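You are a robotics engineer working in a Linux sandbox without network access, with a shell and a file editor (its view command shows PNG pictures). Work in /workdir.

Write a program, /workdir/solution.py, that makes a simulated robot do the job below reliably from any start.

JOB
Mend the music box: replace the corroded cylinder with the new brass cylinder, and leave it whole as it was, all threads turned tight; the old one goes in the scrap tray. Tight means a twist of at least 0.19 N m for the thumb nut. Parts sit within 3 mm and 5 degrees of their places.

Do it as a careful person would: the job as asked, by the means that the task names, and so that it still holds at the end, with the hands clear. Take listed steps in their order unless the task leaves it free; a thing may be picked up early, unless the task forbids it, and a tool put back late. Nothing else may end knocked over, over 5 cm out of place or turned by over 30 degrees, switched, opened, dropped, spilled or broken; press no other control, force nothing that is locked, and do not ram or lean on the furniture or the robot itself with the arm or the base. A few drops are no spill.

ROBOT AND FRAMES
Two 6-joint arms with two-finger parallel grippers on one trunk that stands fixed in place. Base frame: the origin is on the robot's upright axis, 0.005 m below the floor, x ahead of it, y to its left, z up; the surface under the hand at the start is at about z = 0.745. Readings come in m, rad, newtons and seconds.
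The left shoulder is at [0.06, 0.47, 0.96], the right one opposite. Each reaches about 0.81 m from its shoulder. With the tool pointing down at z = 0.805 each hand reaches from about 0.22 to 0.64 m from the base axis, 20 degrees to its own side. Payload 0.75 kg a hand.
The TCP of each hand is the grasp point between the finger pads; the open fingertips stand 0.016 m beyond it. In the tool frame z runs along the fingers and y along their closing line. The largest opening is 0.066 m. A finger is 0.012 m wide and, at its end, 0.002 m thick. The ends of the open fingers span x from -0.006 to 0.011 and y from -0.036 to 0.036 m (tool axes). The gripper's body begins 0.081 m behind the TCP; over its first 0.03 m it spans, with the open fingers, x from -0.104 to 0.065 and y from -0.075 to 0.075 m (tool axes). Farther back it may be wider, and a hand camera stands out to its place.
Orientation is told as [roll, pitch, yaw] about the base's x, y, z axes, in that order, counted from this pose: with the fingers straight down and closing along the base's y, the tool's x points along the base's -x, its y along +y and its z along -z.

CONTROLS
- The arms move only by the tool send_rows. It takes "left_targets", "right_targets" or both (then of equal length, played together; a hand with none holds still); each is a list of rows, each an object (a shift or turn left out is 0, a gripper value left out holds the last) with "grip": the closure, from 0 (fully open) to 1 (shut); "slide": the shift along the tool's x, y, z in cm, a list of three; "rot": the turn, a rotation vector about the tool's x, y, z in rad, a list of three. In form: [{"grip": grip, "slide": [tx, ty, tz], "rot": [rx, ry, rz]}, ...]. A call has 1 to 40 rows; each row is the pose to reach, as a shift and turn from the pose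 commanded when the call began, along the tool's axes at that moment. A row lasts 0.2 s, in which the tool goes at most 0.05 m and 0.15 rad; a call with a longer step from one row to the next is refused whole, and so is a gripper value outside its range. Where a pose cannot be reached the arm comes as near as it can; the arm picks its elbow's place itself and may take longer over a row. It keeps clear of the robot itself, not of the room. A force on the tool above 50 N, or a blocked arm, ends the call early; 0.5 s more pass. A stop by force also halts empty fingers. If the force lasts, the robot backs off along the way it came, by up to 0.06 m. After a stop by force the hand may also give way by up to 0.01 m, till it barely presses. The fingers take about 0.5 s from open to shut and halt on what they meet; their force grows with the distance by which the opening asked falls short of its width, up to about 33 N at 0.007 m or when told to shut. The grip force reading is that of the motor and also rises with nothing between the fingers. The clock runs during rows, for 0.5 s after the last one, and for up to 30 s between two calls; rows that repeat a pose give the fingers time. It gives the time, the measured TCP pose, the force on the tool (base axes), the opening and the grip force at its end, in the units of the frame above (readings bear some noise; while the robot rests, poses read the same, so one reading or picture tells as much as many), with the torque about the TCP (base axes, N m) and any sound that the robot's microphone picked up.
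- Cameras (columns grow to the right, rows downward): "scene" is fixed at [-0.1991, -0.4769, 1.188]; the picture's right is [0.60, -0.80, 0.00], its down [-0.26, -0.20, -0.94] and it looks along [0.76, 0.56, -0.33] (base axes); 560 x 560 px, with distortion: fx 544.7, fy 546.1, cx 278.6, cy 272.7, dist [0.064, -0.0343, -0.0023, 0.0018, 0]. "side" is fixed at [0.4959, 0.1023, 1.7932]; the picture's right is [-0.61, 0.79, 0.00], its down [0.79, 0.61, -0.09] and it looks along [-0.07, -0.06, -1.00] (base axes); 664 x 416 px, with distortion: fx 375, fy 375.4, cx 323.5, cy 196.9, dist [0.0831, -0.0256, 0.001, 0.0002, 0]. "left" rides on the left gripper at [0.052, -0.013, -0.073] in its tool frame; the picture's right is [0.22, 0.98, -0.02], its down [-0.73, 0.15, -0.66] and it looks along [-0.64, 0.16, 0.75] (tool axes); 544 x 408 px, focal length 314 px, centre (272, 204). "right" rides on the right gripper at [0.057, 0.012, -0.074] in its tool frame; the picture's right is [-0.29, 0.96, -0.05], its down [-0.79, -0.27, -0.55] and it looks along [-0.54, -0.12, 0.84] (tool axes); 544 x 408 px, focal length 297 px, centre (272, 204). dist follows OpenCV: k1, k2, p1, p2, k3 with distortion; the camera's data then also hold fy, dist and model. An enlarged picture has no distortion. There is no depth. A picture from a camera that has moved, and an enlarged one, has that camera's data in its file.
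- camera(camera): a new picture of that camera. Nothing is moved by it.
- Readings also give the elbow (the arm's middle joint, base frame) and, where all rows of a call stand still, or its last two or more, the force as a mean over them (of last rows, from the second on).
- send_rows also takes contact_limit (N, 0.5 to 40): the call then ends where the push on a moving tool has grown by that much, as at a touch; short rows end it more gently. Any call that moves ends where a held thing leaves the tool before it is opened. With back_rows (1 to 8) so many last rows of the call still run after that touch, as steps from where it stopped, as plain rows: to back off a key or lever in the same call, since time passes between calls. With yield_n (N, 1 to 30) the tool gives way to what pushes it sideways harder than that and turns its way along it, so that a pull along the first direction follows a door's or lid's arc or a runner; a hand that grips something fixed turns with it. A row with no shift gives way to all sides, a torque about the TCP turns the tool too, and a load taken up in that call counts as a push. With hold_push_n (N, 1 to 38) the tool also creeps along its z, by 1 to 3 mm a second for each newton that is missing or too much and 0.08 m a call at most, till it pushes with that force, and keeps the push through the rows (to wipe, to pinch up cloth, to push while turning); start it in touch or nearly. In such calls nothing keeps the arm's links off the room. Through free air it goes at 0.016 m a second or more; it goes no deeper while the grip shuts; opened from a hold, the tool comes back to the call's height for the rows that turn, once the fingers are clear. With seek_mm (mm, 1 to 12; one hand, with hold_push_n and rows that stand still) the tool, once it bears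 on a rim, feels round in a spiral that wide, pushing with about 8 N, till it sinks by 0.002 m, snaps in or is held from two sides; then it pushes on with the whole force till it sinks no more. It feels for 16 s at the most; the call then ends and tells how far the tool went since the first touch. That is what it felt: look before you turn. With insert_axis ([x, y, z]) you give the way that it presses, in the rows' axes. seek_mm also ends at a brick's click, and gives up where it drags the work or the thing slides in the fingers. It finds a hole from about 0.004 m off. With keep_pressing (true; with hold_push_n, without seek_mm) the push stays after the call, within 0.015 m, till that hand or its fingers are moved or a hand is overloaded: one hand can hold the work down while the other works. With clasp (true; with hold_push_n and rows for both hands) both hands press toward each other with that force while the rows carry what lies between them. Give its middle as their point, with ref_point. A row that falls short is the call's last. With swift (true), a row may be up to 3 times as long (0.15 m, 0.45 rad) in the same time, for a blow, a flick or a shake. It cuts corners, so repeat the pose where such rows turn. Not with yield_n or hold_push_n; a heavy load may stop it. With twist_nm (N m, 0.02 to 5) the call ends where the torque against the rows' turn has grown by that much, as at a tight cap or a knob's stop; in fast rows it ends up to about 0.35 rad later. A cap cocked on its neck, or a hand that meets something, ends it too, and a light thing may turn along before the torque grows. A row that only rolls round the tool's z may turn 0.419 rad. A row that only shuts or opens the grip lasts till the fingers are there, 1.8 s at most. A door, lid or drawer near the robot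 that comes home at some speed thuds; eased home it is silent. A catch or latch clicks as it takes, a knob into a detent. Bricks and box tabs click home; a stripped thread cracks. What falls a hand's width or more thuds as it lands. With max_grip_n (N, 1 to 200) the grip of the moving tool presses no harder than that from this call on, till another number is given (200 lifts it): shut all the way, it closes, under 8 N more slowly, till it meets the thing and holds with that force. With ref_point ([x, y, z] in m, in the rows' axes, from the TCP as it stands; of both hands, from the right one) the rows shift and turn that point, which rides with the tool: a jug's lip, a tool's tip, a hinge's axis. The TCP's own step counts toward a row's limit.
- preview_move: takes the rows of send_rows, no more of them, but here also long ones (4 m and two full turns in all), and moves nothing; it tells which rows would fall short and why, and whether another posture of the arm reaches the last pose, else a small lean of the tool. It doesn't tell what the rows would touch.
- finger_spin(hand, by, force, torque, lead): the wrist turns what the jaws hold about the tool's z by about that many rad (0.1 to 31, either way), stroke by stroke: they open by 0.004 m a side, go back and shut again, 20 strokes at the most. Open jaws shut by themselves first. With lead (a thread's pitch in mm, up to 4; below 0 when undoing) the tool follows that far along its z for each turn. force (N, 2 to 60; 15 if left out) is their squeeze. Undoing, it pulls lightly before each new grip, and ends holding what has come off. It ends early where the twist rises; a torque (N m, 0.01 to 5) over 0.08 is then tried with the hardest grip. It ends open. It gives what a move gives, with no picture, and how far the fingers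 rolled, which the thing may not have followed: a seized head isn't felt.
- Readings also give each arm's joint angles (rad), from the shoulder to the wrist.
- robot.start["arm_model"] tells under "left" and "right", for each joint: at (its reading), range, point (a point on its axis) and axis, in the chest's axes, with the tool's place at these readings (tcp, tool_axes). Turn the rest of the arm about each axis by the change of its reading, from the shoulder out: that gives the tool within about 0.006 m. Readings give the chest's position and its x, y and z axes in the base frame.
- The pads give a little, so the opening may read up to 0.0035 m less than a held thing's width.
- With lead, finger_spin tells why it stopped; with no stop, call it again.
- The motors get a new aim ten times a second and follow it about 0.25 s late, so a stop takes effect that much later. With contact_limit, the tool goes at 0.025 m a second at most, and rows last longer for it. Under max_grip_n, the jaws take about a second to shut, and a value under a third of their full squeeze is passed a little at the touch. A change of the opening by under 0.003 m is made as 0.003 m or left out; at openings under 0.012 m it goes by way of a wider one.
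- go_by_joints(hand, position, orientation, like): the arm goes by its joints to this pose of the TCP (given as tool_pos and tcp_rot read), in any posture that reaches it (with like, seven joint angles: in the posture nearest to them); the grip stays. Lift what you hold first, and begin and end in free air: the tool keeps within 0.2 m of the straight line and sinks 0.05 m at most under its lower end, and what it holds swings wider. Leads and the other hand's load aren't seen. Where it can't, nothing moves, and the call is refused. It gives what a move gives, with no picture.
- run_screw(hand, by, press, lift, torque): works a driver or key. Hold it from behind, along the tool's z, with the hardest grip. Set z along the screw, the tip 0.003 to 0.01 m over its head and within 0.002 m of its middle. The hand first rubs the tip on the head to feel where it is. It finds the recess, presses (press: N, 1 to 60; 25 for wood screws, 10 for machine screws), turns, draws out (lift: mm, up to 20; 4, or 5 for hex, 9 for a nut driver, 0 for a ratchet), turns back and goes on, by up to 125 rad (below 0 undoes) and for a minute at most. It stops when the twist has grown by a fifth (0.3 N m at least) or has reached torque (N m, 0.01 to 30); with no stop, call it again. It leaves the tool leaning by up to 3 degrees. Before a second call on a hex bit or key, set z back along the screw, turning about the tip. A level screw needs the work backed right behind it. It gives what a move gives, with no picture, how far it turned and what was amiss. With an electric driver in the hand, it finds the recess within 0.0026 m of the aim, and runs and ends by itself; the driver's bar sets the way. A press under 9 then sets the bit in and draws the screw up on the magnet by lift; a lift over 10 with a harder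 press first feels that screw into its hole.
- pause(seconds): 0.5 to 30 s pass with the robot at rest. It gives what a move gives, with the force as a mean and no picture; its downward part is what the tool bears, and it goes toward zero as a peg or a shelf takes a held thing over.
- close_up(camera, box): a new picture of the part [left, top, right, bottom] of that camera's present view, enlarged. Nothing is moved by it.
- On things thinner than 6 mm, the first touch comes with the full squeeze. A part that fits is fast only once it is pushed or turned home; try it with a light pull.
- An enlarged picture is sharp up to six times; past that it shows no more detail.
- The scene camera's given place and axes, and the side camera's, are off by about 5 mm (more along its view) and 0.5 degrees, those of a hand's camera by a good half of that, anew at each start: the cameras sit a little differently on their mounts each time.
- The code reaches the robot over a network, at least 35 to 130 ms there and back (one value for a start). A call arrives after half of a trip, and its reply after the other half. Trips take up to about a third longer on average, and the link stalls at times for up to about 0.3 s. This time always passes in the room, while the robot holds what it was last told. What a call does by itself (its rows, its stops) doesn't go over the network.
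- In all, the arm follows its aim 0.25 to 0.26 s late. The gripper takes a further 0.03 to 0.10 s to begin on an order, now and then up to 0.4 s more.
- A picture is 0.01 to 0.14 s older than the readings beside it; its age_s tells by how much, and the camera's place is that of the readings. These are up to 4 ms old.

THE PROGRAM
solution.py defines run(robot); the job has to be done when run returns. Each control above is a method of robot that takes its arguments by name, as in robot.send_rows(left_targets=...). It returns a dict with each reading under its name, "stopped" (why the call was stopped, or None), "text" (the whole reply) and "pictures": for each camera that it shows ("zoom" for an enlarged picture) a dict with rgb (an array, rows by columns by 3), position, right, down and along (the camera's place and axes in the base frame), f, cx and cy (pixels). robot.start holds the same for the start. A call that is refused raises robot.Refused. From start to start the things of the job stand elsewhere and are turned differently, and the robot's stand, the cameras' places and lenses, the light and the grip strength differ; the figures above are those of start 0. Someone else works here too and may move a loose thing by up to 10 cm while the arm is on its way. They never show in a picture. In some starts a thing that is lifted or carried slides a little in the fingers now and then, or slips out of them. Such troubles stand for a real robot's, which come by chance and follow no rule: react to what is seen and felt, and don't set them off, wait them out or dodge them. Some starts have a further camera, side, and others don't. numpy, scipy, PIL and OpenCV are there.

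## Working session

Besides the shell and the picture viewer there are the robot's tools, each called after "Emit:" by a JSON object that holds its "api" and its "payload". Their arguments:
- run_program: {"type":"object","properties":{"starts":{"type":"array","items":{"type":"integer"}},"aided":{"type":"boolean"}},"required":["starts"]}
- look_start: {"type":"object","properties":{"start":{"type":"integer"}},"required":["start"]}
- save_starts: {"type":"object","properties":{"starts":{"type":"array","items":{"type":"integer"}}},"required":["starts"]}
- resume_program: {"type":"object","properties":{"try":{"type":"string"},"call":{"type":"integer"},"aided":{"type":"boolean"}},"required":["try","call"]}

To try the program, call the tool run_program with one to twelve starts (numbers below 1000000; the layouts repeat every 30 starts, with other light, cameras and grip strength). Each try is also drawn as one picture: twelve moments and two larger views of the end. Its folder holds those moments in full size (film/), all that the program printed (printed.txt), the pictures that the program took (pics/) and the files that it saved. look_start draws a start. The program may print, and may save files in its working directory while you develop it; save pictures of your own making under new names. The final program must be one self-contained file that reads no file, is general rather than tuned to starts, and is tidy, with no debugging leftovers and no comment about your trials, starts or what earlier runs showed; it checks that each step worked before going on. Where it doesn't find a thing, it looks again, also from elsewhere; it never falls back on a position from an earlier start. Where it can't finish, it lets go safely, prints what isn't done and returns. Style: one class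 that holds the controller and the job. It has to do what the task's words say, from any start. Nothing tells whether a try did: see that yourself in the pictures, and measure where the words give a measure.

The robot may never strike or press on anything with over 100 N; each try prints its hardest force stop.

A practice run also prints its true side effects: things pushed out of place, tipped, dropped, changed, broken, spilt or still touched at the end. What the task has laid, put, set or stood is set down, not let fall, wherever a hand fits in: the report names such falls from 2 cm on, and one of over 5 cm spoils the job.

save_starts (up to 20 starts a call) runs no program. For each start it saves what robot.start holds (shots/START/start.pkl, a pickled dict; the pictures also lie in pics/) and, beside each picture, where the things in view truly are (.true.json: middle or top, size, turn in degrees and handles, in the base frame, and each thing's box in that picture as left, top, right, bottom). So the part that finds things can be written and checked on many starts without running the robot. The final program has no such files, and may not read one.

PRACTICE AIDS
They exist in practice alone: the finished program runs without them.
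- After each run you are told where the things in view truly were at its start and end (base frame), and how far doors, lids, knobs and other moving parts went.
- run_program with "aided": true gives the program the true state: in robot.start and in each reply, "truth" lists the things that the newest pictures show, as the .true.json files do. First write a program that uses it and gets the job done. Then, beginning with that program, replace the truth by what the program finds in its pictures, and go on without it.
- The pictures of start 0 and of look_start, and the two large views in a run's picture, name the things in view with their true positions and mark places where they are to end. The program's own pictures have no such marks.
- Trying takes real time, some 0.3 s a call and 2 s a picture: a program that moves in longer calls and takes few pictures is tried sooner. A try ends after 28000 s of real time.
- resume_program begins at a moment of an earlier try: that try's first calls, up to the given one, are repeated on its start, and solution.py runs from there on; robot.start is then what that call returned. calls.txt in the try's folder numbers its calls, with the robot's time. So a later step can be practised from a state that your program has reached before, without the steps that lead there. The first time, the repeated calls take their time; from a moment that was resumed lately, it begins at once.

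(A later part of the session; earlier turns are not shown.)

```bash
cd /workdir && cat src/b_vision.py
```

```text
def spaced(length):
    """Evenly spread shares from -1 to 1, about every 2.5 mm of this length."""
    count = max(1, round(length / (2.5 * MM)))
    return (2 * np.arange(count)[:, None] + 1) / count - 1


def edge_points(solids, eye):
    """Points and tangents on the solids' edges and on their outlines as seen from the eye."""
    points, tangents = [], []
    for centre, half, curved in zip(solids[:, :3], solids[:, 3:6], solids[:, 6:9]):
        for index in np.flatnonzero(curved == 0):
            axis, u, v = np.roll(np.eye(3), -index, 0)
            lines = (u + v, u - v, v - u, -u - v)
            if curved.any():
                angle = np.pi * spaced(2 * np.pi * (half @ u + 2 * MM))
                for side in SIDES:
                    points.append(centre + half * (side * axis + np.cos(angle) * u + np.sin(angle) * v))
                    tangents.append(np.cos(angle) * v - np.sin(angle) * u)
                out = (eye - centre) / half * curved
                lines = [(out + side * np.sqrt(out @ out - 1) * np.cross(axis, out)) / (out @ out)
                         for side in SIDES if out @ out > 1]
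            share = spaced(2 * half[index])
            for line in lines:
                points.append(centre + half * (line + share * axis))
                tangents.append(axis + 0 * share)
    return np.concatenate(points), np.concatenate(tangents)


def cast(solids, eye, rays, grow=0.0):
    """For each ray: how many of its lengths away it meets a solid, which material, which face."""
    half, curved = np.maximum(solids[:, 3:6] + grow, 1e-5), solids[:, 6:9]
    origin, way = (eye - solids[:, :3]) / half, rays[:, None] / half + 1e-12
    a = (way * way * curved).sum(2) + 1e-18
    b = (way * (origin * curved)).sum(2)
    square = b * b - a * ((origin * origin * curved).sum(1) - 1)
    root = np.sqrt(np.maximum(square, 0))
    entries = np.dstack([(-np.sign(way) - origin) / way, (-b - root) / a])
    near = entries.max(2)
    far = np.minimum(((np.sign(way) - origin) / way).min(2), (root - b) / a)
    near[(square < 0) | (near > far) | (near < 0)] = np.inf
    first = np.arange(len(rays)), near.argmin(1)
    met = np.isfinite(near[first])
    return (near[first], np.where(met, solids[first[1], 9], TABLE).astype(int),
            np.where(met, entries[first].argmax(1), -1))


# ---------------------------------------------------------------- pictures

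def tones(rgb):
    """Log brightness, red against green and yellow against blue: their steps ignore the light."""
    mix = np.float32([[1 / 3, 1, 0.5], [1 / 3, -1, 0.5], [1 / 3, 0, -1]])
    return np.log(np.asarray(rgb, np.float32) + 10) @ mix


def camera_pose(picture):
    axes = np.array([picture["right"], picture["down"], picture["along"]]).T
    return pose(Rotation.from_matrix(axes).as_matrix(), picture["position"])


def make_view(picture, mount, opening, palette):
    """A hand camera's picture.  Its blockers are (solids, pose) pairs that may hide what is sought."""
    image = tones(cv2.GaussianBlur(np.asarray(picture["rgb"], np.float32), (0, 0), 0.8))
    return SimpleNamespace(image=image, size=np.array(image.shape[1::-1]), focal=picture["f"],
                           centre=np.array([picture["cx"], picture["cy"]]) - 0.5,
                           mount=mount, opening=opening, palette=palette, blockers=[])


def project(view, points):
    return points[..., :2] / np.maximum(points[..., 2:], 1e-3) * view.focal + view.centre


def rays_at(view, pixels):
    return np.concatenate([(pixels - view.centre) / view.focal, np.ones_like(pixels[..., :1])], -1)


def sample(image, pixels):
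    return cv2.remap(image, pixels.astype(np.float32), None, cv2.INTER_LINEAR,
                     borderMode=cv2.BORDER_REPLICATE)


def in_sight(view, points, margin=0.7 * MM):
    """Which points (camera axes) are in the picture and hidden by neither finger nor blocker."""
    pixels = project(view, points)
    seen = (points[:, 2] > 0.01) & (pixels > 3).all(1) & (pixels < view.size - 4).all(1)
    for side in SIDES:
        eye = view.mount[:3, 3] * [1, side, 1] - Y * view.opening / 2
        rays = points @ view.mount[:3, :3].T * [1, side, 1]
        for hull in FINGER_HULLS:
            slope = rays @ hull[:, :3].T + 1e-15
            at = (margin - hull[:, 3] - hull[:, :3] @ eye) / slope
            seen &= np.where(slope < 0, at, 0).max(1, initial=0) > np.where(slope > 0, at, 1).min(1, initial=1)
    for solids, place in view.blockers:
        seen &= cast(solids, inv(place)[:3, 3], points @ place[:3, :3], margin)[0] > 1
    return seen


def across(view, place, points, tangents):
    """Pixels of edge points, the edges' normals there, and how many pixels each stands for."""
    pixels = project(view, apply(place, points))
    along = project(view, apply(place, points + 2.5 * MM * tangents)) - pixels
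    length = norm(along, axis=1) + 1e-9
    return pixels, along[:, ::-1] * [1, -1] / length[:, None], length


def surfaces(view, place, solids, rays):
    """What the camera's rays meet on a thing; those that pass it take the material of what lies behind."""
    depth, material, face = cast(solids, inv(place)[:3, 3], rays @ place[:3, :3])
    for others, their_place in view.blockers:
        open_ = material == TABLE
        material[open_] = cast(others, inv(their_place)[:3, 3], rays[open_] @ their_place[:3, :3])[1]
    return depth, material, face


def visible_edges(view, place, solids):
    """Edge points that the view shows: points, normals, expected steps in tone, weights."""
    eye = inv(place)[:3, 3]
    points, tangents = edge_points(solids, eye)
    seen = np.flatnonzero(in_sight(view, apply(place, points)))
    seen = seen[cast(solids, eye, points[seen] - eye, -0.05 * MM)[0] > 0.999]
    pixels, normals, length = across(view, place, points[seen], tangents[seen])
    depth, material, face = zip(*(surfaces(view, place, solids, rays_at(view, pixels + 0.7 * side * normals))
                                  for side in SIDES))
    jump = abs(np.minimum(depth[0], 9) - np.minimum(depth[1], 9)) > 4 * MM
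    weight = np.max([1.0 * (material[0] != material[1]), 0.7 * jump, 0.25 * (face[0] != face[1])], 0)
    keep = weight > 0
    return (points[seen][keep], normals[keep], (view.palette[material[1]] - view.palette[material[0]])[keep],
            (weight * np.minimum(length / 4, 1))[keep])


def finger_edges(view, place, lines):
    """The same for the fingers' own edges."""
    ways = lines[:, 1] - lines[:, 0]
    shares = np.linspace(0.12, 0.9, 14)[:, None, None]
    points = (lines[:, 0] + shares * ways).reshape(-1, 3) + Y * view.opening / 2
    tangents = np.tile(ways, (len(shares), 1))
    points, tangents = np.r_[points, points * [1, -1, 1]], np.r_[tangents, tangents * [1, -1, 1]]
    pixels, normals, _ = across(view, place, points, tangents)
    keep = ((pixels > 5) & (pixels < view.size - 5)).all(1)
    return points[keep], normals[keep], 0 * points[keep], np.ones(keep.sum())


def edge_candidates(view, pixels, normals, steps, radius):
    """The three likeliest edges along each normal: their offsets and how much to believe them."""
    offsets = np.arange(-radius - 2, radius + 3)
    line = pixels[:, None] + offsets[:, None] * normals[:, None]
    aside = normals[:, None, ::-1] * [1, -1]
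    profile = sum(sample(view.image, line + by * aside) for by in (-1.5, 0, 1.5)) / 3
    slope = np.sqrt((profile[:, 2:] - profile[:, :-2]) ** 2 @ [1, 1, 0.6])
    before, here, after = slope[:, :-2], slope[:, 1:-1], slope[:, 2:]
    expected = norm(steps[:, 1:], axis=1, keepdims=True)
    found = np.einsum("nkc,nc->nk", (profile[:, 4:] - profile[:, :-4])[..., 1:], steps[:, 1:])
    trust = np.minimum(expected / 0.4, 1)
    hue = 0.6 * (1 - trust) + trust * np.clip(0.15 + 2.5 * found / (expected ** 2 + 1e-6), 0.05, 1)
    belief = here ** 2 / (here ** 2 + 0.06 ** 2) * ((here >= before) & (here > after)) * hue
    peaks = offsets[2:-2] + (before - after) / 2 / np.minimum(before - 2 * here + after, -1e-6)
    best = np.argsort(-belief, 1)[:, :3]
    return np.take_along_axis(peaks, best, 1), np.take_along_axis(belief, best, 1)


def align(views, model, guess, doubt, radii=(12, 7, 5, 4), edges=visible_edges):
    """Lay a model's edges on those of pictures from one camera place.

    doubt is how far the guess may be off: three shifts and three turns in the model's axes.
    Gives the model's pose in the camera's axes, the share and amount of its edges that were
    met, and how firmly they pin the six freedoms.
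    """
    place, stiffness = guess, np.diag(10 / np.square(doubt))
    for radius in radii:
        found = []
        for view in views:
            points, normals, steps, weights = edges(view, place, model)
            if len(points):
                spots = apply(place, points)
                found.append((points, normals, weights, spots[:, :2] / spots[:, 2:], 0 * weights + view.focal,
                              *edge_candidates(view, project(view, spots), normals, steps, radius)))
        if sum(len(each[0]) for each in found) < 15:
            return SimpleNamespace(place=guess, share=0.0, amount=0.0, firmness=0 * stiffness)
        points, normals, weights, start, focal, offsets, beliefs = map(np.concatenate, zip(*found))
        for blur in np.geomspace(radius / 2, radius / 5, 4):
            spots = apply(place, points)
            flat = spots[:, :2] / spots[:, 2:]
            errors = offsets - (focal * ((flat - start) * normals).sum(1))[:, None]
            shares = beliefs * np.exp(-0.5 * np.minimum((errors / blur) ** 2, 50))
            total = shares.sum(1)
            met, error = weights * total / (total + 0.25), (shares * errors).sum(1) / (total + 1e-30)
            slope = np.c_[normals, -(normals * flat).sum(1)] * (focal / spots[:, 2])[:, None] @ place[:3, :3]
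            slope = np.c_[slope, np.cross(points, slope)] / blur
            strayed, firmness = gap(np.eye(4), inv(guess) @ place), slope.T * met @ slope
            step = np.linalg.solve(firmness + stiffness, slope.T @ (met * error / blur) - stiffness @ strayed)
            place = place @ pose(turn(step[3:]), step[:3])
    return SimpleNamespace(place=place, share=met.sum() / weights.sum(), amount=met.sum(), firmness=firmness / 10)


def calibrate_mount(views, mount):
    """The camera's true place on the hand, from pictures of the fingers at several openings."""
    place, score = inv(mount), 0
    grid = MM * lattice(range(-11, 12), range(-11, 12), range(-20, 21, 2))
    for view in views:
        soft = cv2.GaussianBlur(view.image, (0, 0), 2)
        points, normals, _, _ = finger_edges(view, place, FINGER_EDGES)
        batches = (project(view, apply(place, points) + some[:, None]) for some in np.array_split(grid, 10))
        step = np.concatenate([norm(sample(soft, pixels + 2 * normals) - sample(soft, pixels - 2 * normals), axis=2)
                               for pixels in batches])
        score = score + (step / (step + 0.15)).mean(1)
    match = align(views, FINGER_EDGES, shift(grid[score.argmax()]) @ place,
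                  [0.02] * 3 + [0.005] * 3, (7, 5, 3, 3), finger_edges)
    return inv(match.place), match.share


def coarse_grid(view):
    return np.stack(np.meshgrid(*(np.arange(0, count, 4) + 1.5 for count in view.size)), -1)


def colour_map(view, depth, blur=2):
    """The softened tones, with a fourth layer that is 0 where something nearer than depth covers them."""
    grid = coarse_grid(view)
    clear = in_sight(view, depth * rays_at(view, grid.reshape(-1, 2)), 0.01 * depth).reshape(grid.shape[:2])
    return np.dstack([cv2.GaussianBlur(view.image, (0, 0), blur),
                      cv2.resize(clear.astype(np.float32), tuple(view.size))])


def colour_patch(view, solids, place, count=400, margin=0.015):
    """Points spread over a thing and the ground round it as the camera sees them, and their tones."""
    low, high = bounds(solids)
    spread = (np.arange(count)[:, None] * [0.8191725, 0.6710436, 0.5497005] + 0.5) % 1
    rays = apply(place, (low + high) / 2 + (spread - 0.5) * ((high - low) * [1, 1, 0.6] + 2 * margin))
    depth, material, _ = surfaces(view, place, solids, rays)
    return apply(inv(place), rays * np.where(np.isfinite(depth), depth, 1)[:, None]), view.palette[material]


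def likeness(view, colours, patch, places):
    """How well the picture's colours agree with a patch at each of many poses: 1 at best."""
    points, expected = patch
    seen = sample(colours, project(view, apply_all(places, points)))
    clear, gain = seen[..., 3], np.float32([0.25, 1.3, 1])
    a, b, count = seen[..., :3] * gain * seen[..., 3:], expected * gain, clear.sum(1) + 1e-3
    sum_a, sum_b = a.sum(1), clear @ b
    shared = np.einsum("knc,nc->k", a, b) - (sum_a * sum_b).sum(1) / count
    spread = (np.einsum("knc,knc->k", a, seen[..., :3] * gain) + clear @ (b * b).sum(1)
              - (sum_a ** 2 + sum_b ** 2).sum(1) / count)
    return 2 * shared / (spread + 0.2 * b.var(0).sum() * len(b))


def drift(view, colours, solids, place, doubt):
    """Let a pose wander to where the colours agree best."""
    chance, doubt = np.random.default_rng(0), np.array(doubt, float)
    for round_ in range(8):
        if round_ % 3 == 0:
            patch = colour_patch(view, solids, place)
        steps = chance.normal(size=(300, 6)) * doubt
        steps[0] = 0
        trials = np.tile(np.eye(4), (len(steps), 1, 1))
        trials[:, :3, :3], trials[:, :3, 3] = Rotation.from_rotvec(steps[:, 3:]).as_matrix(), steps[:, :3]
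        scores = likeness(view, colours, patch, place @ trials)
        step = steps[np.argsort(-scores)[:5]].mean(0)
        place = place @ pose(turn(step[3:]), step[:3])
        doubt *= [0.65] * 3 + [0.75] * 3
    return place, scores.max()


def best_match(view, solids, guess, doubt, wide):
    """Align from a guess and, if that fits poorly or a wide look is wanted, from round about it too."""
    match = align([view], solids, guess, doubt)
    if wide or match.share < 0.45:
        starts = [drift(view, colour_map(view, guess[2, 3]), solids, guess, doubt)[0]]
        starts += [guess @ shift(side * 1.5 * step) for step in np.diag(doubt[:3]) for side in SIDES]
        rival = max((align([view], solids, start, doubt) for start in starts), key=lambda each: each.share)
        if rival.share > match.share + 0.04:
            return rival
    return match


def table_tone(view, solids, place):
    """The table's tone round a known thing, with the camera's colour cast taken out."""
    points, expected = colour_patch(view, solids, place, 3000, 0.04)
    spots = apply(place, points)
    odd, seen = sample(view.image, project(view, spots)[None])[0] - expected, in_sight(view, spots)
    table = (expected == view.palette[TABLE]).all(1)
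    return view.palette[TABLE] + np.median(odd[seen & table], 0) - np.median(odd[seen & ~table], 0)


def grain(view):
    """Which way the picture's edges run: vectors at twice the angle of their normals, 1 long at most."""
    down, right = np.gradient(view.image, axis=(0, 1))
    xx, xy, yy = (cv2.GaussianBlur((a * b).sum(2), (0, 0), 2.5)
                  for a, b in ((right, right), (right, down), (down, down)))
    return np.dstack([xx - yy, 2 * xy]) / (xx + yy + 0.001)[..., None]


def kinship(view, field, outline, places):
    """How well the picture's edges run with an outline at each of many poses: 1 at best."""
    pixels, ahead = (project(view, apply_all(places, points)) for points in outline)
    (dx, dy), (a, b) = np.moveaxis(ahead - pixels, 2, 0), np.moveaxis(sample(field, pixels), 2, 0)
    return ((a * (dy * dy - dx * dx) - 2 * b * dx * dy) / (dx * dx + dy * dy + 1e-9)).mean(1)


def merit(view, colours, solids, match):
    """How much edges and colours together speak for a match: over 1 where a thing is in plain sight."""
    colour = likeness(view, colours, colour_patch(view, solids, match.place), match.place[None])[0]
    return max(0, 0.3 + colour) * match.share ** 2 * np.sqrt(match.amount)


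def without_known(view, colours):
    """The colour map with the view's blockers painted over in the table's tone, and the grain without their edges."""
    grid, fresh = coarse_grid(view), colours[..., 3].copy()
    known = np.zeros((*grid.shape[:2], 4), np.float32)
    for solids, place in view.blockers:
        eye = inv(place)[:3, 3]
        material = cast(solids, eye, rays_at(view, grid.reshape(-1, 2)) @ place[:3, :3])[1].reshape(grid.shape[:2])
        known[material != TABLE, :3] = (view.palette - view.palette[TABLE])[material[material != TABLE]]
        points = apply(place, edge_points(solids, eye)[0])
        for pixel in project(view, points[in_sight(view, points, -0.3 * MM)]):
            cv2.circle(fresh, np.int32(pixel).tolist(), 5, 0, -1)
    known = cv2.GaussianBlur(cv2.resize(known, tuple(view.size)), (0, 0), 3)
    return colours - known, grain(view) * fresh[..., None]


def likeliest(view, colours, field, solids, places):
    """Of a table of poses, by heading and by place, a few distinct ones that suit the view best."""
    posture, up = places[0, 0, :3, :3], places[0, 0, 2, :3]
    places = np.float32(view.place) @ places
    places = places[:, in_sight(view, apply_all(places[0], [middle(solids)])[:, 0])].reshape(-1, 4, 4)
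    if not len(places):
        return
    points, tangents = edge_points(solids, up)
    on_top = np.flatnonzero(((tangents @ up) ** 2 < 0.5) & (cast(solids, up, points - up, -0.3 * MM)[0] > 0.999))
    on_top = on_top[::len(on_top) // 100 + 1]
    outline = points[on_top], (points + MM * tangents)[on_top]
    patch = colour_patch(SimpleNamespace(palette=view.palette, blockers=[]), solids,
                         pose(POINTING_DOWN @ posture, Z), 150)
    colour, edges = np.hstack([(likeness(view, colours, patch, some), kinship(view, field, outline, some))
                               for some in np.array_split(places, len(places) // 2000 + 1)])
    for weight in (1.5, 0, 1.5, 0, 1.5, 0.5, 1.5, 0):
        best = places[(colour + weight * edges).argmax()].astype(float)
        colour[(norm(places[:, :3, 3] - best[:3, 3], axis=1) < 0.025) & (places[:, :3, 1] @ best[:3, 1] > 0.9)] = -9
        yield best


def search(view, trials, tilt):
    """Merits and poses of the best matches near trial poses, given as (solids, poses), tilted by up to tilt."""
    colours, found = colour_map(view, 0.13, blur=3), []
    novel, field = without_known(view, colours)
    for solids, places in trials:
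        for place in likeliest(view, novel, field, solids, places):
            for guess in (place, drift(view, colours, solids, place, [6 * MM] * 3 + [tilt / 3, tilt / 3, 0.1])[0]):
                match = align([view], solids, guess, [0.02, 0.02, 0.03, tilt, tilt, 0.3], (9, 6, 4, 3))
                found.append((merit(view, colours, solids, match), inv(view.place) @ match.place))
    return found


def difference(solids, one, other):
    """How far two poses of a thing lie apart: at its middle, and in the way of its main axis."""
    return norm(apply(one - other, middle(solids))), norm((one - other)[:, 0 if solids[0, 8] else 2])


def distinct(solids, places, distance, angle=np.inf):
    """The poses without those that are like an earlier one."""
    kept = []
    for place in places:
        if all(np.greater(difference(solids, place, other), (distance, angle)).any() for other in kept):
            kept.append(place)
    return kept


def bore_shows(view, solids, place):
    """How well a nut's dark bore bears out its pose: 1 if it is turned away, more if it shows, less if not."""
    eye = inv(place)[:3, 3]
    rim = 4.8 * MM * np.array([0 * X, X, Y, -X, -Y]) + Z * bounds(solids)[int(eye[2] > 0)][2]
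    bore, *round_it = sample(view.image, project(view, apply(place, rim))[None])[0, :, 0]
    return 0.5 + np.clip(np.median(round_it) - bore, 0, 0.6) if abs(eye[2]) > 0.4 * norm(eye) else 1


def cross_check(views, solids, places, bored):
    """Of these poses, the one that two views bear out best and agree on: merit, pose."""
    colours, found = [colour_map(view, 0.13, blur=3) for view in views], [(0, np.eye(4))]
    for place in places:
        matches = []
        for view in 2 * views:
            matches.append(align([view], solids, view.place @ place, [5 * MM] * 3 + [0.15] * 3))
            before, place = place, inv(view.place) @ matches[-1].place
        merits = [merit(view, its_colours, solids, match) * (bore_shows(view, solids, match.place) if bored else 1)
                  for view, its_colours, match in zip(views, colours, matches[2:])]
        discord = norm(np.divide(difference(solids, place, before), (0.008, 0.3))) ** 2
        found.append((np.sqrt(np.prod(merits)) / (1 + discord), place))
    return max(found, key=lambda each: each[0])
```

```bash
cd /workdir && sed -n 1,400p src/c_ctrl.py
```

```text
# ---------------------------------------------------------------- the robot at work

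Trouble = RuntimeError             # raised where a step doesn't work
FULL_OPENING = 0.066
TABLE_HEIGHT = 0.745               # roughly, until the cameras have measured it
EASY_STRETCH, LONG_STRETCH, FULL_STRETCH = 0.55, 0.575, 0.601     # shoulder to wrist
BODY_FRONT = 0.16                  # x up to which the robot's own body is in the way of a low hand
CRUISE = 0.17                      # height of the TCP over the table on the way
JOINTS = [0, 1, 3, 4, 5, 6]        # the third reading belongs to no joint
SAG = np.array([0, 0.04, 0.02, 0.1, 0.1, 0])
POSE_PLAY = np.array([0.3 * MM] * 3 + [0.004, 0.004, 0.002])
JOINT_EASE = np.array([0.008, 0.008, 0.008, 0.03, 0.03, 0.03])
SPINS = np.array([0, -1, 1, -2, 2, -3, 3, -4, 4, -5, 5, 6]) * np.pi / 6
SNUG, ENOUGH, TIGHT = 0.14, 0.25, 0.33     # N m on a nut: it bears, it is surely tight, the aim

GRID_STEP, GRID_SHAPE = 0.01, (70, 130)
TABLE_GRID = lattice(*map(range, GRID_SHAPE)) * GRID_STEP + [0.12, -0.645]

# The estimate: for each arm nine flaws and the tool's play, then the box's x, y, z, yaw and scale.
TOOL_PLAY = 0.6 * MM
FIRST_DOUBT = 2 * ([0.012, 0.02, 0.03, 0.03, 0.04, 0.03, 0.03, 0.05, 0.05] + 3 * [TOOL_PLAY]) + [0.1, 0.1, 0.02, 1, 0.05]
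BOX_STATE, SCALE = slice(24, 28), 28
BOX_SLIDE = np.array([1, 1, 0, 13])        # what a slide of the box does to its state, for each metre


def density(cells, blur):
    """The share of marked cells round each cell of the table's grid."""
    return cv2.GaussianBlur(np.float32(cells).reshape(GRID_SHAPE), (0, 0), blur / GRID_STEP).ravel()


def inset(cells):
    """How far each cell of the table's grid lies inside the marked ones."""
    return distance_transform_edt(np.pad(cells.reshape(GRID_SHAPE), 1), GRID_STEP)[1:-1, 1:-1]


def under(points, field):
    """The values of a field on the table's grid under these points."""
    cells = np.moveaxis(points[..., :2] - TABLE_GRID[0], -1, 0) / GRID_STEP
    return map_coordinates(np.float32(field).reshape(GRID_SHAPE), cells, order=1)


class MusicBoxRepair:
    def __init__(self, robot):
        self.robot = robot
        self.readings = robot.start
        self.left, self.right = self.arms = [self.make_arm("left", 1, 0), self.make_arm("right", -1, 12)]
        self.estimate = np.r_[np.zeros(24), 0, 0, TABLE_HEIGHT, 0, 1]
        self.covariance = np.diag(np.square(FIRST_DOUBT))
        self.old = self.make_thing("corroded cylinder", cylinder(VERDIGRIS), CYLINDER_KIND, CYLINDER_SEAT)
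        self.new = self.make_thing("brass cylinder", cylinder(BRASS), CYLINDER_KIND, CYLINDER_SEAT)
        self.bridge = self.make_thing("bridge", BRIDGE, BRIDGE_KIND, BRIDGE_SEAT)
        self.nuts = [self.make_thing(f"{which} thumb nut", NUT, NUT_KIND, seat)
                     for which, seat in zip(("left", "right"), NUT_SEATS)]
        self.tray = self.make_thing("scrap tray", tray(210, 110), TRAY_KIND)
        self.cylinders = [self.old, self.new]
        self.things = [self.old, self.new, self.bridge, *self.nuts, self.tray]
        for part in (self.old, self.bridge, *self.nuts):
            part.seated, part.pose = True, np.eye(4)
        self.palette = tones(COLOURS)
        self.holder = None
        self.bare = self.pale = np.zeros(len(TABLE_GRID), bool)
        self.box_found = self.troubled = False
        self.chance = np.random.default_rng(0)

    def make_arm(self, name, side, first):
        start = self.robot.start
        model = start["arm_model"][name]
        chest = pose(np.array(start["chest axes"]).T, start["chest position"])
        points, axes = apply(chest, model["point"])[JOINTS], np.array(model["axis"])[JOINTS] @ chest[:3, :3].T
        tool = chest @ pose(Rotation.from_matrix(np.array(model["tool_axes"]).T).as_matrix(), model["tcp"])
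        arm = SimpleNamespace(name=name, side=side, points=points, axes=axes / norm(axes, axis=1)[:, None],
                              zero=np.array(model["at"])[JOINTS], limits=np.array(model["range"])[JOINTS],
                              tool=tool, shoulder=points[1], hand_length=norm(tool[:3, 3] - points[4]),
                              flaws=slice(first, first + 9), play=slice(first + 9, first + 12),
                              load=None, held_width=0, parked=False, calibrated=False)
        arm.command = self.read_pose(arm)
        arm.mount = inv(arm.command) @ camera_pose(start["pictures"][name])
        return arm

    @staticmethod
    def make_thing(name, model, kind, seat=None):
        """A thing's pose counts from the tool that holds it, else from its seat, else from the base."""
        return SimpleNamespace(name=name, model=model, seat=seat, **kind,
                               pose=None, seated=False, laid=False, tight=False, lost_at=None, vain_hunts=0)

    # ------------------------------------------------------------ what is known

    @property
    def scale(self):
        return self.estimate[SCALE]

    @property
    def table(self):
        return self.estimate[BOX_STATE][2]

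    def box_pose(self, estimate=None):
        *place, yaw = (self.estimate if estimate is None else estimate)[BOX_STATE]
        return pose(turn(Z * yaw), place)

    def seat_pose(self, part):
        return self.box_pose() @ shift(np.array(part.seat) * self.scale * MM)

    def bearer(self, thing):
        return next((arm for arm in self.arms if arm.load is thing), None)

    def frame(self, thing):
        if self.bearer(thing):
            return self.tool_pose(self.bearer(thing))
        return self.seat_pose(thing) if thing.seated else np.eye(4)

    def where(self, thing):
        return self.frame(thing) @ thing.pose

    def reassign(self, part, arm=None, seated=False):
        """Note that a part is now in this arm's hand, or in its seat, or loose."""
        place = self.where(part)
        for each in self.arms:
            each.load = part if each is arm else None
        part.seated, part.laid = seated, arm is None
        part.pose = inv(self.frame(part)) @ place

    def forget(self, thing):
        """Note that a thing has to be found anew, starting from where it last was."""
        thing.lost_at = self.where(thing)
        for arm in self.arms:
            arm.load = None if arm.load is thing else arm.load
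        thing.pose, thing.seated = None, False

    def misfit(self, part):
        """How far the ends of a part are from their places in its seat; sideways counts most."""
        ends = np.outer((0, 0.02), Z) if part in self.nuts else np.outer(SIDES, 0.07 * X)
        if part is self.bridge:
            ends = np.r_[ends, [0.04 * Y]]
        offsets = apply(inv(self.seat_pose(part)) @ self.where(part), ends) - ends
        return norm(offsets * [1, 1, 0.7], axis=1).max()

    def solids(self, thing):
        return sized(thing.model, 1 if thing is self.tray else self.scale)

    def box_solids(self, without=None):
        return np.concatenate([sized(BOX, self.scale)] + [
            sized(part.model, self.scale, part.seat + Z * part.pose[2, 3] / self.scale / MM * (part in self.nuts))
            for part in self.things if part.seated and part is not without])

    def surroundings(self, without=None):
        """Solids and pose of the box and of all else that is known to stand on the table."""
        found = [(self.box_solids(without), self.box_pose())]
        for thing in self.things:
            if not (thing is without or thing.pose is None or thing.seated or self.bearer(thing)):
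                found.append((self.solids(thing), thing.pose))
        if self.holder is not None and (without is not self.new or self.bearer(self.new)):
            found.append((sized(HOLDER, self.scale), self.holder))
        return found

    def nearest_arm(self, place):
        return min(self.arms, key=lambda arm: norm(place[:3, 3] - arm.shoulder))

    def reading(self, arm, name):
        return np.array(self.readings[f"{arm.name}_{name}"])

    def angles(self, arm):
        return self.reading(arm, "joint angles")[JOINTS]

    def opening(self, arm):
        return float(self.reading(arm, "gripper_width"))

    def read_pose(self, arm):
        rotation = Rotation.from_euler("xyz", self.reading(arm, "tcp_rot")).as_matrix()
        return pose(rotation @ POINTING_DOWN, self.reading(arm, "tool_pos"))

    def tool_pose(self, arm, estimate=None):
        """Where the tool truly is."""
        estimate, angles = self.estimate if estimate is None else estimate, self.angles(arm)
        bent = forward(arm, angles + joint_errors(arm, angles, estimate[arm.flaws]))[0]
        return shift(estimate[arm.play]) @ bent @ inv(forward(arm, angles)[0]) @ self.read_pose(arm)

    def height(self, arm):
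        return self.tool_pose(arm)[2, 3]

    def motor_angles(self, arm, goal):
        """What the joints read when the tool truly is at the goal."""
        angles = inverse(arm, shift(-self.estimate[arm.play]) @ reachable(arm, goal, FULL_STRETCH - 3 * MM))
        return angles - joint_errors(arm, angles, self.estimate[arm.flaws])

    # ------------------------------------------------------------ moving

    def send(self, arm, commands, opening=None, rows_each=1):
        """Play commanded poses, in as many rows as their steps need."""
        path = []
        for start, end in zip([arm.command] + commands, commands):
            step = gap(start, end)
            count = int(np.ceil(max(rows_each, norm(step[:3]) / 0.045, norm(step[3:]) / 0.145)))
            path += [moved(start, step * (row + 1) / count) for row in range(count)]
        jaws = {} if opening is None else {"grip": float(np.clip(1 - opening / FULL_OPENING, 0, 1))}
        for first in range(0, len(path), 20):
            steps = [gap(np.eye(4), inv(arm.command) @ command) for command in path[first:first + 20]]
            rows = [{"slide": (100 * step[:3]).tolist(), "rot": step[3:].tolist(), **jaws} for step in steps]
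            self.readings = self.robot.send_rows(**{f"{arm.name}_targets": rows})
            arm.command, arm.parked = path[:first + 20][-1], False
            if self.readings["stopped"] or "out of reach" in self.readings["text"]:
                arm.command = self.read_pose(arm)
                raise Trouble(self.readings["stopped"] or f"the {arm.name} arm can't reach")

    def go_by_joints(self, arm, command):
        like = np.insert(inverse(arm, command), 2, 0)
        self.readings = self.robot.go_by_joints(
            hand=arm.name, position=command[:3, 3].tolist(), like=like.tolist(),
            orientation=Rotation.from_matrix(command[:3, :3] @ POINTING_DOWN).as_euler("xyz").tolist())
        arm.command = command

    def park(self, arm):
        if not arm.parked:
            self.climb(arm)
            self.go_by_joints(arm, pose(POINTING_DOWN, arm.shoulder + [0.27, 0.05 * arm.side, 0.1]))
            arm.parked = True

    @staticmethod
    def leads(arm, angles):
        """How far a joint's aim has to lead it against its weight, and against its friction."""
        weight = SAG * levers(arm, angles)
        return weight, 0.003 + 0.55 * abs(weight)

    def follow(self, arm, path, opening=None):
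        """Go through true poses, one a row, with the aims leading as the joints need."""
        commands, before, way = [], self.angles(arm), 0
        for goal in path:
            angles = self.motor_angles(arm, goal)
            weight, friction = self.leads(arm, angles)
            before, way = angles, np.clip(way + (angles - before) / 0.002, -1, 1)
            commands.append(reachable(arm, forward(arm, angles + weight + way * friction)[0], FULL_STRETCH))
        self.send(arm, commands, opening)

    def travel(self, arm, goal, pace=0.03, opening=None):
        """Go to a true pose on a straight line, turning the way that the joints allow."""
        here, count = self.tool_pose(arm), 3
        start, end = inverse(arm, here), inverse(arm, reachable(arm, goal, FULL_STRETCH))
        while True:
            shares = np.linspace(0, 1, count + 1)
            path = [reachable(arm, pose(forward(arm, start + share * (end - start))[0][:3, :3],
                                        (1 - share) * here[:3, 3] + share * goal[:3, 3]), FULL_STRETCH)
                    for share in shares - np.sin(2 * np.pi * shares) / 10]
            steps = np.array([gap(a, b) for a, b in zip(path, path[1:])])
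            haste = max(norm(steps[:, :3], axis=1).max() / pace, norm(steps[:, 3:], axis=1).max() / 0.12)
            if haste <= 1:
                return self.follow(arm, path[1:], opening)
            count = int(np.ceil(count * haste))

    def climb(self, arm):
        lack = self.table + CRUISE - self.height(arm)
        if lack > 0.015:
            self.travel(arm, shift(Z * lack) @ self.tool_pose(arm), 0.015)

    def fly(self, arm, goal, opening=None, alone=True):
        """Go to a goal over the top of everything, with the other arm out of the way."""
        if alone:
            self.park(self.left if arm is self.right else self.right)
        self.climb(arm)
        drop = max(0, self.table + CRUISE - goal[2, 3])
        self.travel(arm, reachable(arm, shift(Z * drop) @ goal, LONG_STRETCH), opening=opening)
        self.travel(arm, goal, 0.015)

    def grip(self, arm, opening):
        self.send(arm, [arm.command], opening)

    def nudge(self, arm, error, rows=2):
        """Take out a small error of the tool's pose, mostly with the wrist, which sticks least.

        Each joint's aim keeps the lead that it has built up against friction while the joint
        is to go on that way, and drops it otherwise, so that the arm does not creep afterwards.
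        """
        angles = self.angles(arm)
        slope = forward(arm, angles)[1] / POSE_PLAY[:, None]
        lack = np.linalg.solve(slope.T @ slope + np.diag(JOINT_EASE ** -2), slope.T @ (error / POSE_PLAY))
        weight, friction = self.leads(arm, angles)
        lead, way = inverse(arm, arm.command) - angles - weight, np.sign(lack)
        lead = np.where(abs(lack) > 0.0012, lack + way * np.clip(way * lead, 0.6 * friction, friction + 0.025),
                        np.clip(lead, -0.4 * friction, 0.4 * friction))
        self.send(arm, [reachable(arm, forward(arm, angles + weight + lead)[0], FULL_STRETCH)], rows_each=rows)

    def relax(self, arm):
        self.nudge(arm, np.zeros(6), rows=1)

    def settle(self, arm, goal, tolerance=0.7 * MM):
        """Close in on a nearby goal."""
        for tries in range(20):
            error, patience = gap(self.tool_pose(arm), goal), 1 + tries / 12
            if tries == 0: first = error.copy()  # DBG
            if tries > 4 and norm(error[:3]) > 8 * MM:
                raise Trouble(f"something is in the way of the {arm.name} hand")
            error[2:] *= abs(error[2:]) / patience > [1.3 * MM, 0.012, 0.012, 0.007]
            if norm(error[:2]) / patience < tolerance and not error[2:].any():
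                break
            self.nudge(arm, 0.8 * error)
        print('   settle', tries, F(first), '->', F(gap(self.tool_pose(arm), goal)))  # DBG

    def lower(self, arm, goal, stride=2.5 * MM):
        """Feel the way down to a goal.  Tells whether something bore the hand up before."""
        held = -4 * MM
        for _ in range(60):
            error = gap(self.tool_pose(arm), goal)
            if error[2] > -0.7 * MM:
                return False
            before, asked = self.height(arm), min(stride, max(-error[2], 1.5 * MM))
            self.nudge(arm, np.r_[0.7 * error[:2], -asked, 0.4 * error[3:]])
            sunk = before - self.height(arm)
            held = held + asked - sunk if sunk < 0.6 * asked else 0
            print('      lower', F(gap(self.tool_pose(arm), goal)), 'held %.1f' % (held / MM), self.reading(arm, 'contact_force'))  # DBG
            if held > (3 * MM if self.reading(arm, "contact_force")[2] > 8 else 8 * MM):
                break
        return True

    # ------------------------------------------------------------ looking

    def look(self, arm):
        picture = self.robot.camera(camera=arm.name)["pictures"][arm.name]
        view = make_view(picture, arm.mount, self.opening(arm), self.palette)
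        view.arm, view.place = arm, self.to_camera(arm)
        return view

    def to_camera(self, arm, estimate=None):
        return inv(self.tool_pose(arm, estimate) @ arm.mount)

    def calibrate_camera(self, arm):
        self.fly(arm, pinch(arm.shoulder * [1, 0.45, 1] + [0.3, self.chance.uniform(-0.05, 0.05), 0], 0, 0))
        views = []
        for opening in (0.018, 0.04, FULL_OPENING):
            self.grip(arm, opening)
            views.append(self.look(arm))
        mount, quality = calibrate_mount(views, arm.mount)
        print('mount', arm.name, mount[:3, 3], quality)  # DBG
        if quality < 0.4:
            raise Trouble(f"the {arm.name} camera doesn't see its fingers")
        arm.mount, arm.calibrated = mount, True

    def learn(self, arm, match, slack):
        """Kalman update from a sight of the box.  Tells whether the sight is to be believed.

        The box may have slid by slack.  That it has been moved outright takes a clear sight.
        """
        def surprise(estimate):
            seen = pose(match.place[:3, :3], match.place[:3, 3] * estimate[SCALE] / self.scale)
            return gap(np.eye(4), inv(self.to_camera(arm, estimate) @ self.box_pose(estimate)) @ seen)

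        self.estimate[arm.play] = self.covariance[arm.play, :] = self.covariance[:, arm.play] = 0
        self.covariance[arm.play, arm.play] = TOOL_PLAY ** 2 * np.eye(3)
        error = surprise(self.estimate)
        slope = np.array([error - surprise(self.estimate + nudge) for nudge in 1e-5 * np.eye(29)]).T / 1e-5
        wobble = 0.005 * np.c_[np.cross(inv(arm.mount @ match.place)[:3, 3], np.eye(3)), np.eye(3)]
        for slide in (slack, 0.1):
            self.covariance[BOX_STATE, BOX_STATE] += np.diag(np.square(slide * BOX_SLIDE))
            spread = slope @ self.covariance @ slope.T + wobble.T @ wobble + inv(match.firmness + np.eye(6))
            if error @ inv(spread) @ error < 50:
                break
            if match.share < 0.5:
                return False
        gain = self.covariance @ slope.T @ inv(spread)
        self.estimate = self.estimate + gain @ error
        self.covariance = self.covariance - gain @ spread @ gain.T
        print('   learn', arm.name, 'q %.2f n %d' % (match.share, match.amount), F(error), 'chi %.1f' % np.sqrt(error @ inv(spread) @ error), self.estimate[24:].round(4), 'JUMP' * (slide > 0.05))  # DBG
        return True

    def show_others(self, view, thing=None):
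        """Tell the view what else stands round a thing, or round the box if none is given."""
        others = self.surroundings(thing)[0 if thing else 1:]
        others += [(self.solids(arm.load), self.where(arm.load)) for arm in self.arms
                   if arm.load and arm.load is not thing]
        view.blockers = [(solids, view.place @ place) for solids, place in others]

    def see_box(self, view, afresh=False):
        """Measure the box.  Once it is found, the bridge lends it no edges, as that has play on the studs."""
        self.show_others(view)
        solids, guess = self.box_solids(without=None if afresh else self.bridge), view.place @ self.box_pose()
        if self.bridge.seated and not afresh:
            view.blockers.append((self.solids(self.bridge), view.place @ self.seat_pose(self.bridge)))
        match = best_match(view, solids, guess, [0.015] * 3 + [0.05, 0.05, 0.08], wide=afresh)
        dump(view, 'box', solids, guess, match)  # DBG
        if match.share < 0.36 or match.amount < 12 or not self.learn(view.arm, match, 0 if afresh else 3 * MM):
            print('   BOX LOST q %.2f n %d' % (match.share, match.amount))  # DBG
            self.box_found = False
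            raise Trouble("the music box isn't where it was")
        view.place = self.to_camera(view.arm)

    def see(self, view, thing, doubt, wide=False, least=0.33):
        """Measure a thing near where it is believed to be.  Tells whether it is there."""
        self.show_others(view, thing)
        frame, solids = view.place @ self.frame(thing), self.solids(thing)
        if thing in self.cylinders:
            doubt = [*doubt[:3], 0.001, *doubt[4:]]
        match = best_match(view, solids, frame @ thing.pose, doubt, wide)
        dump(view, thing.name, solids, frame @ thing.pose, match)  # DBG
        print('   see', thing.name, 'q %.2f n %d' % (match.share, match.amount), F(gap(np.eye(4), inv(frame @ thing.pose) @ match.place)))  # DBG
        if match.share < least or match.amount < 6:
            return False
        thing.pose = inv(frame) @ match.place
        return True

    def overlook(self, arm, centre, distance, spin, lean=0.2):
        """A view of a place from this far, in the half of the picture that the fingers leave free.
```

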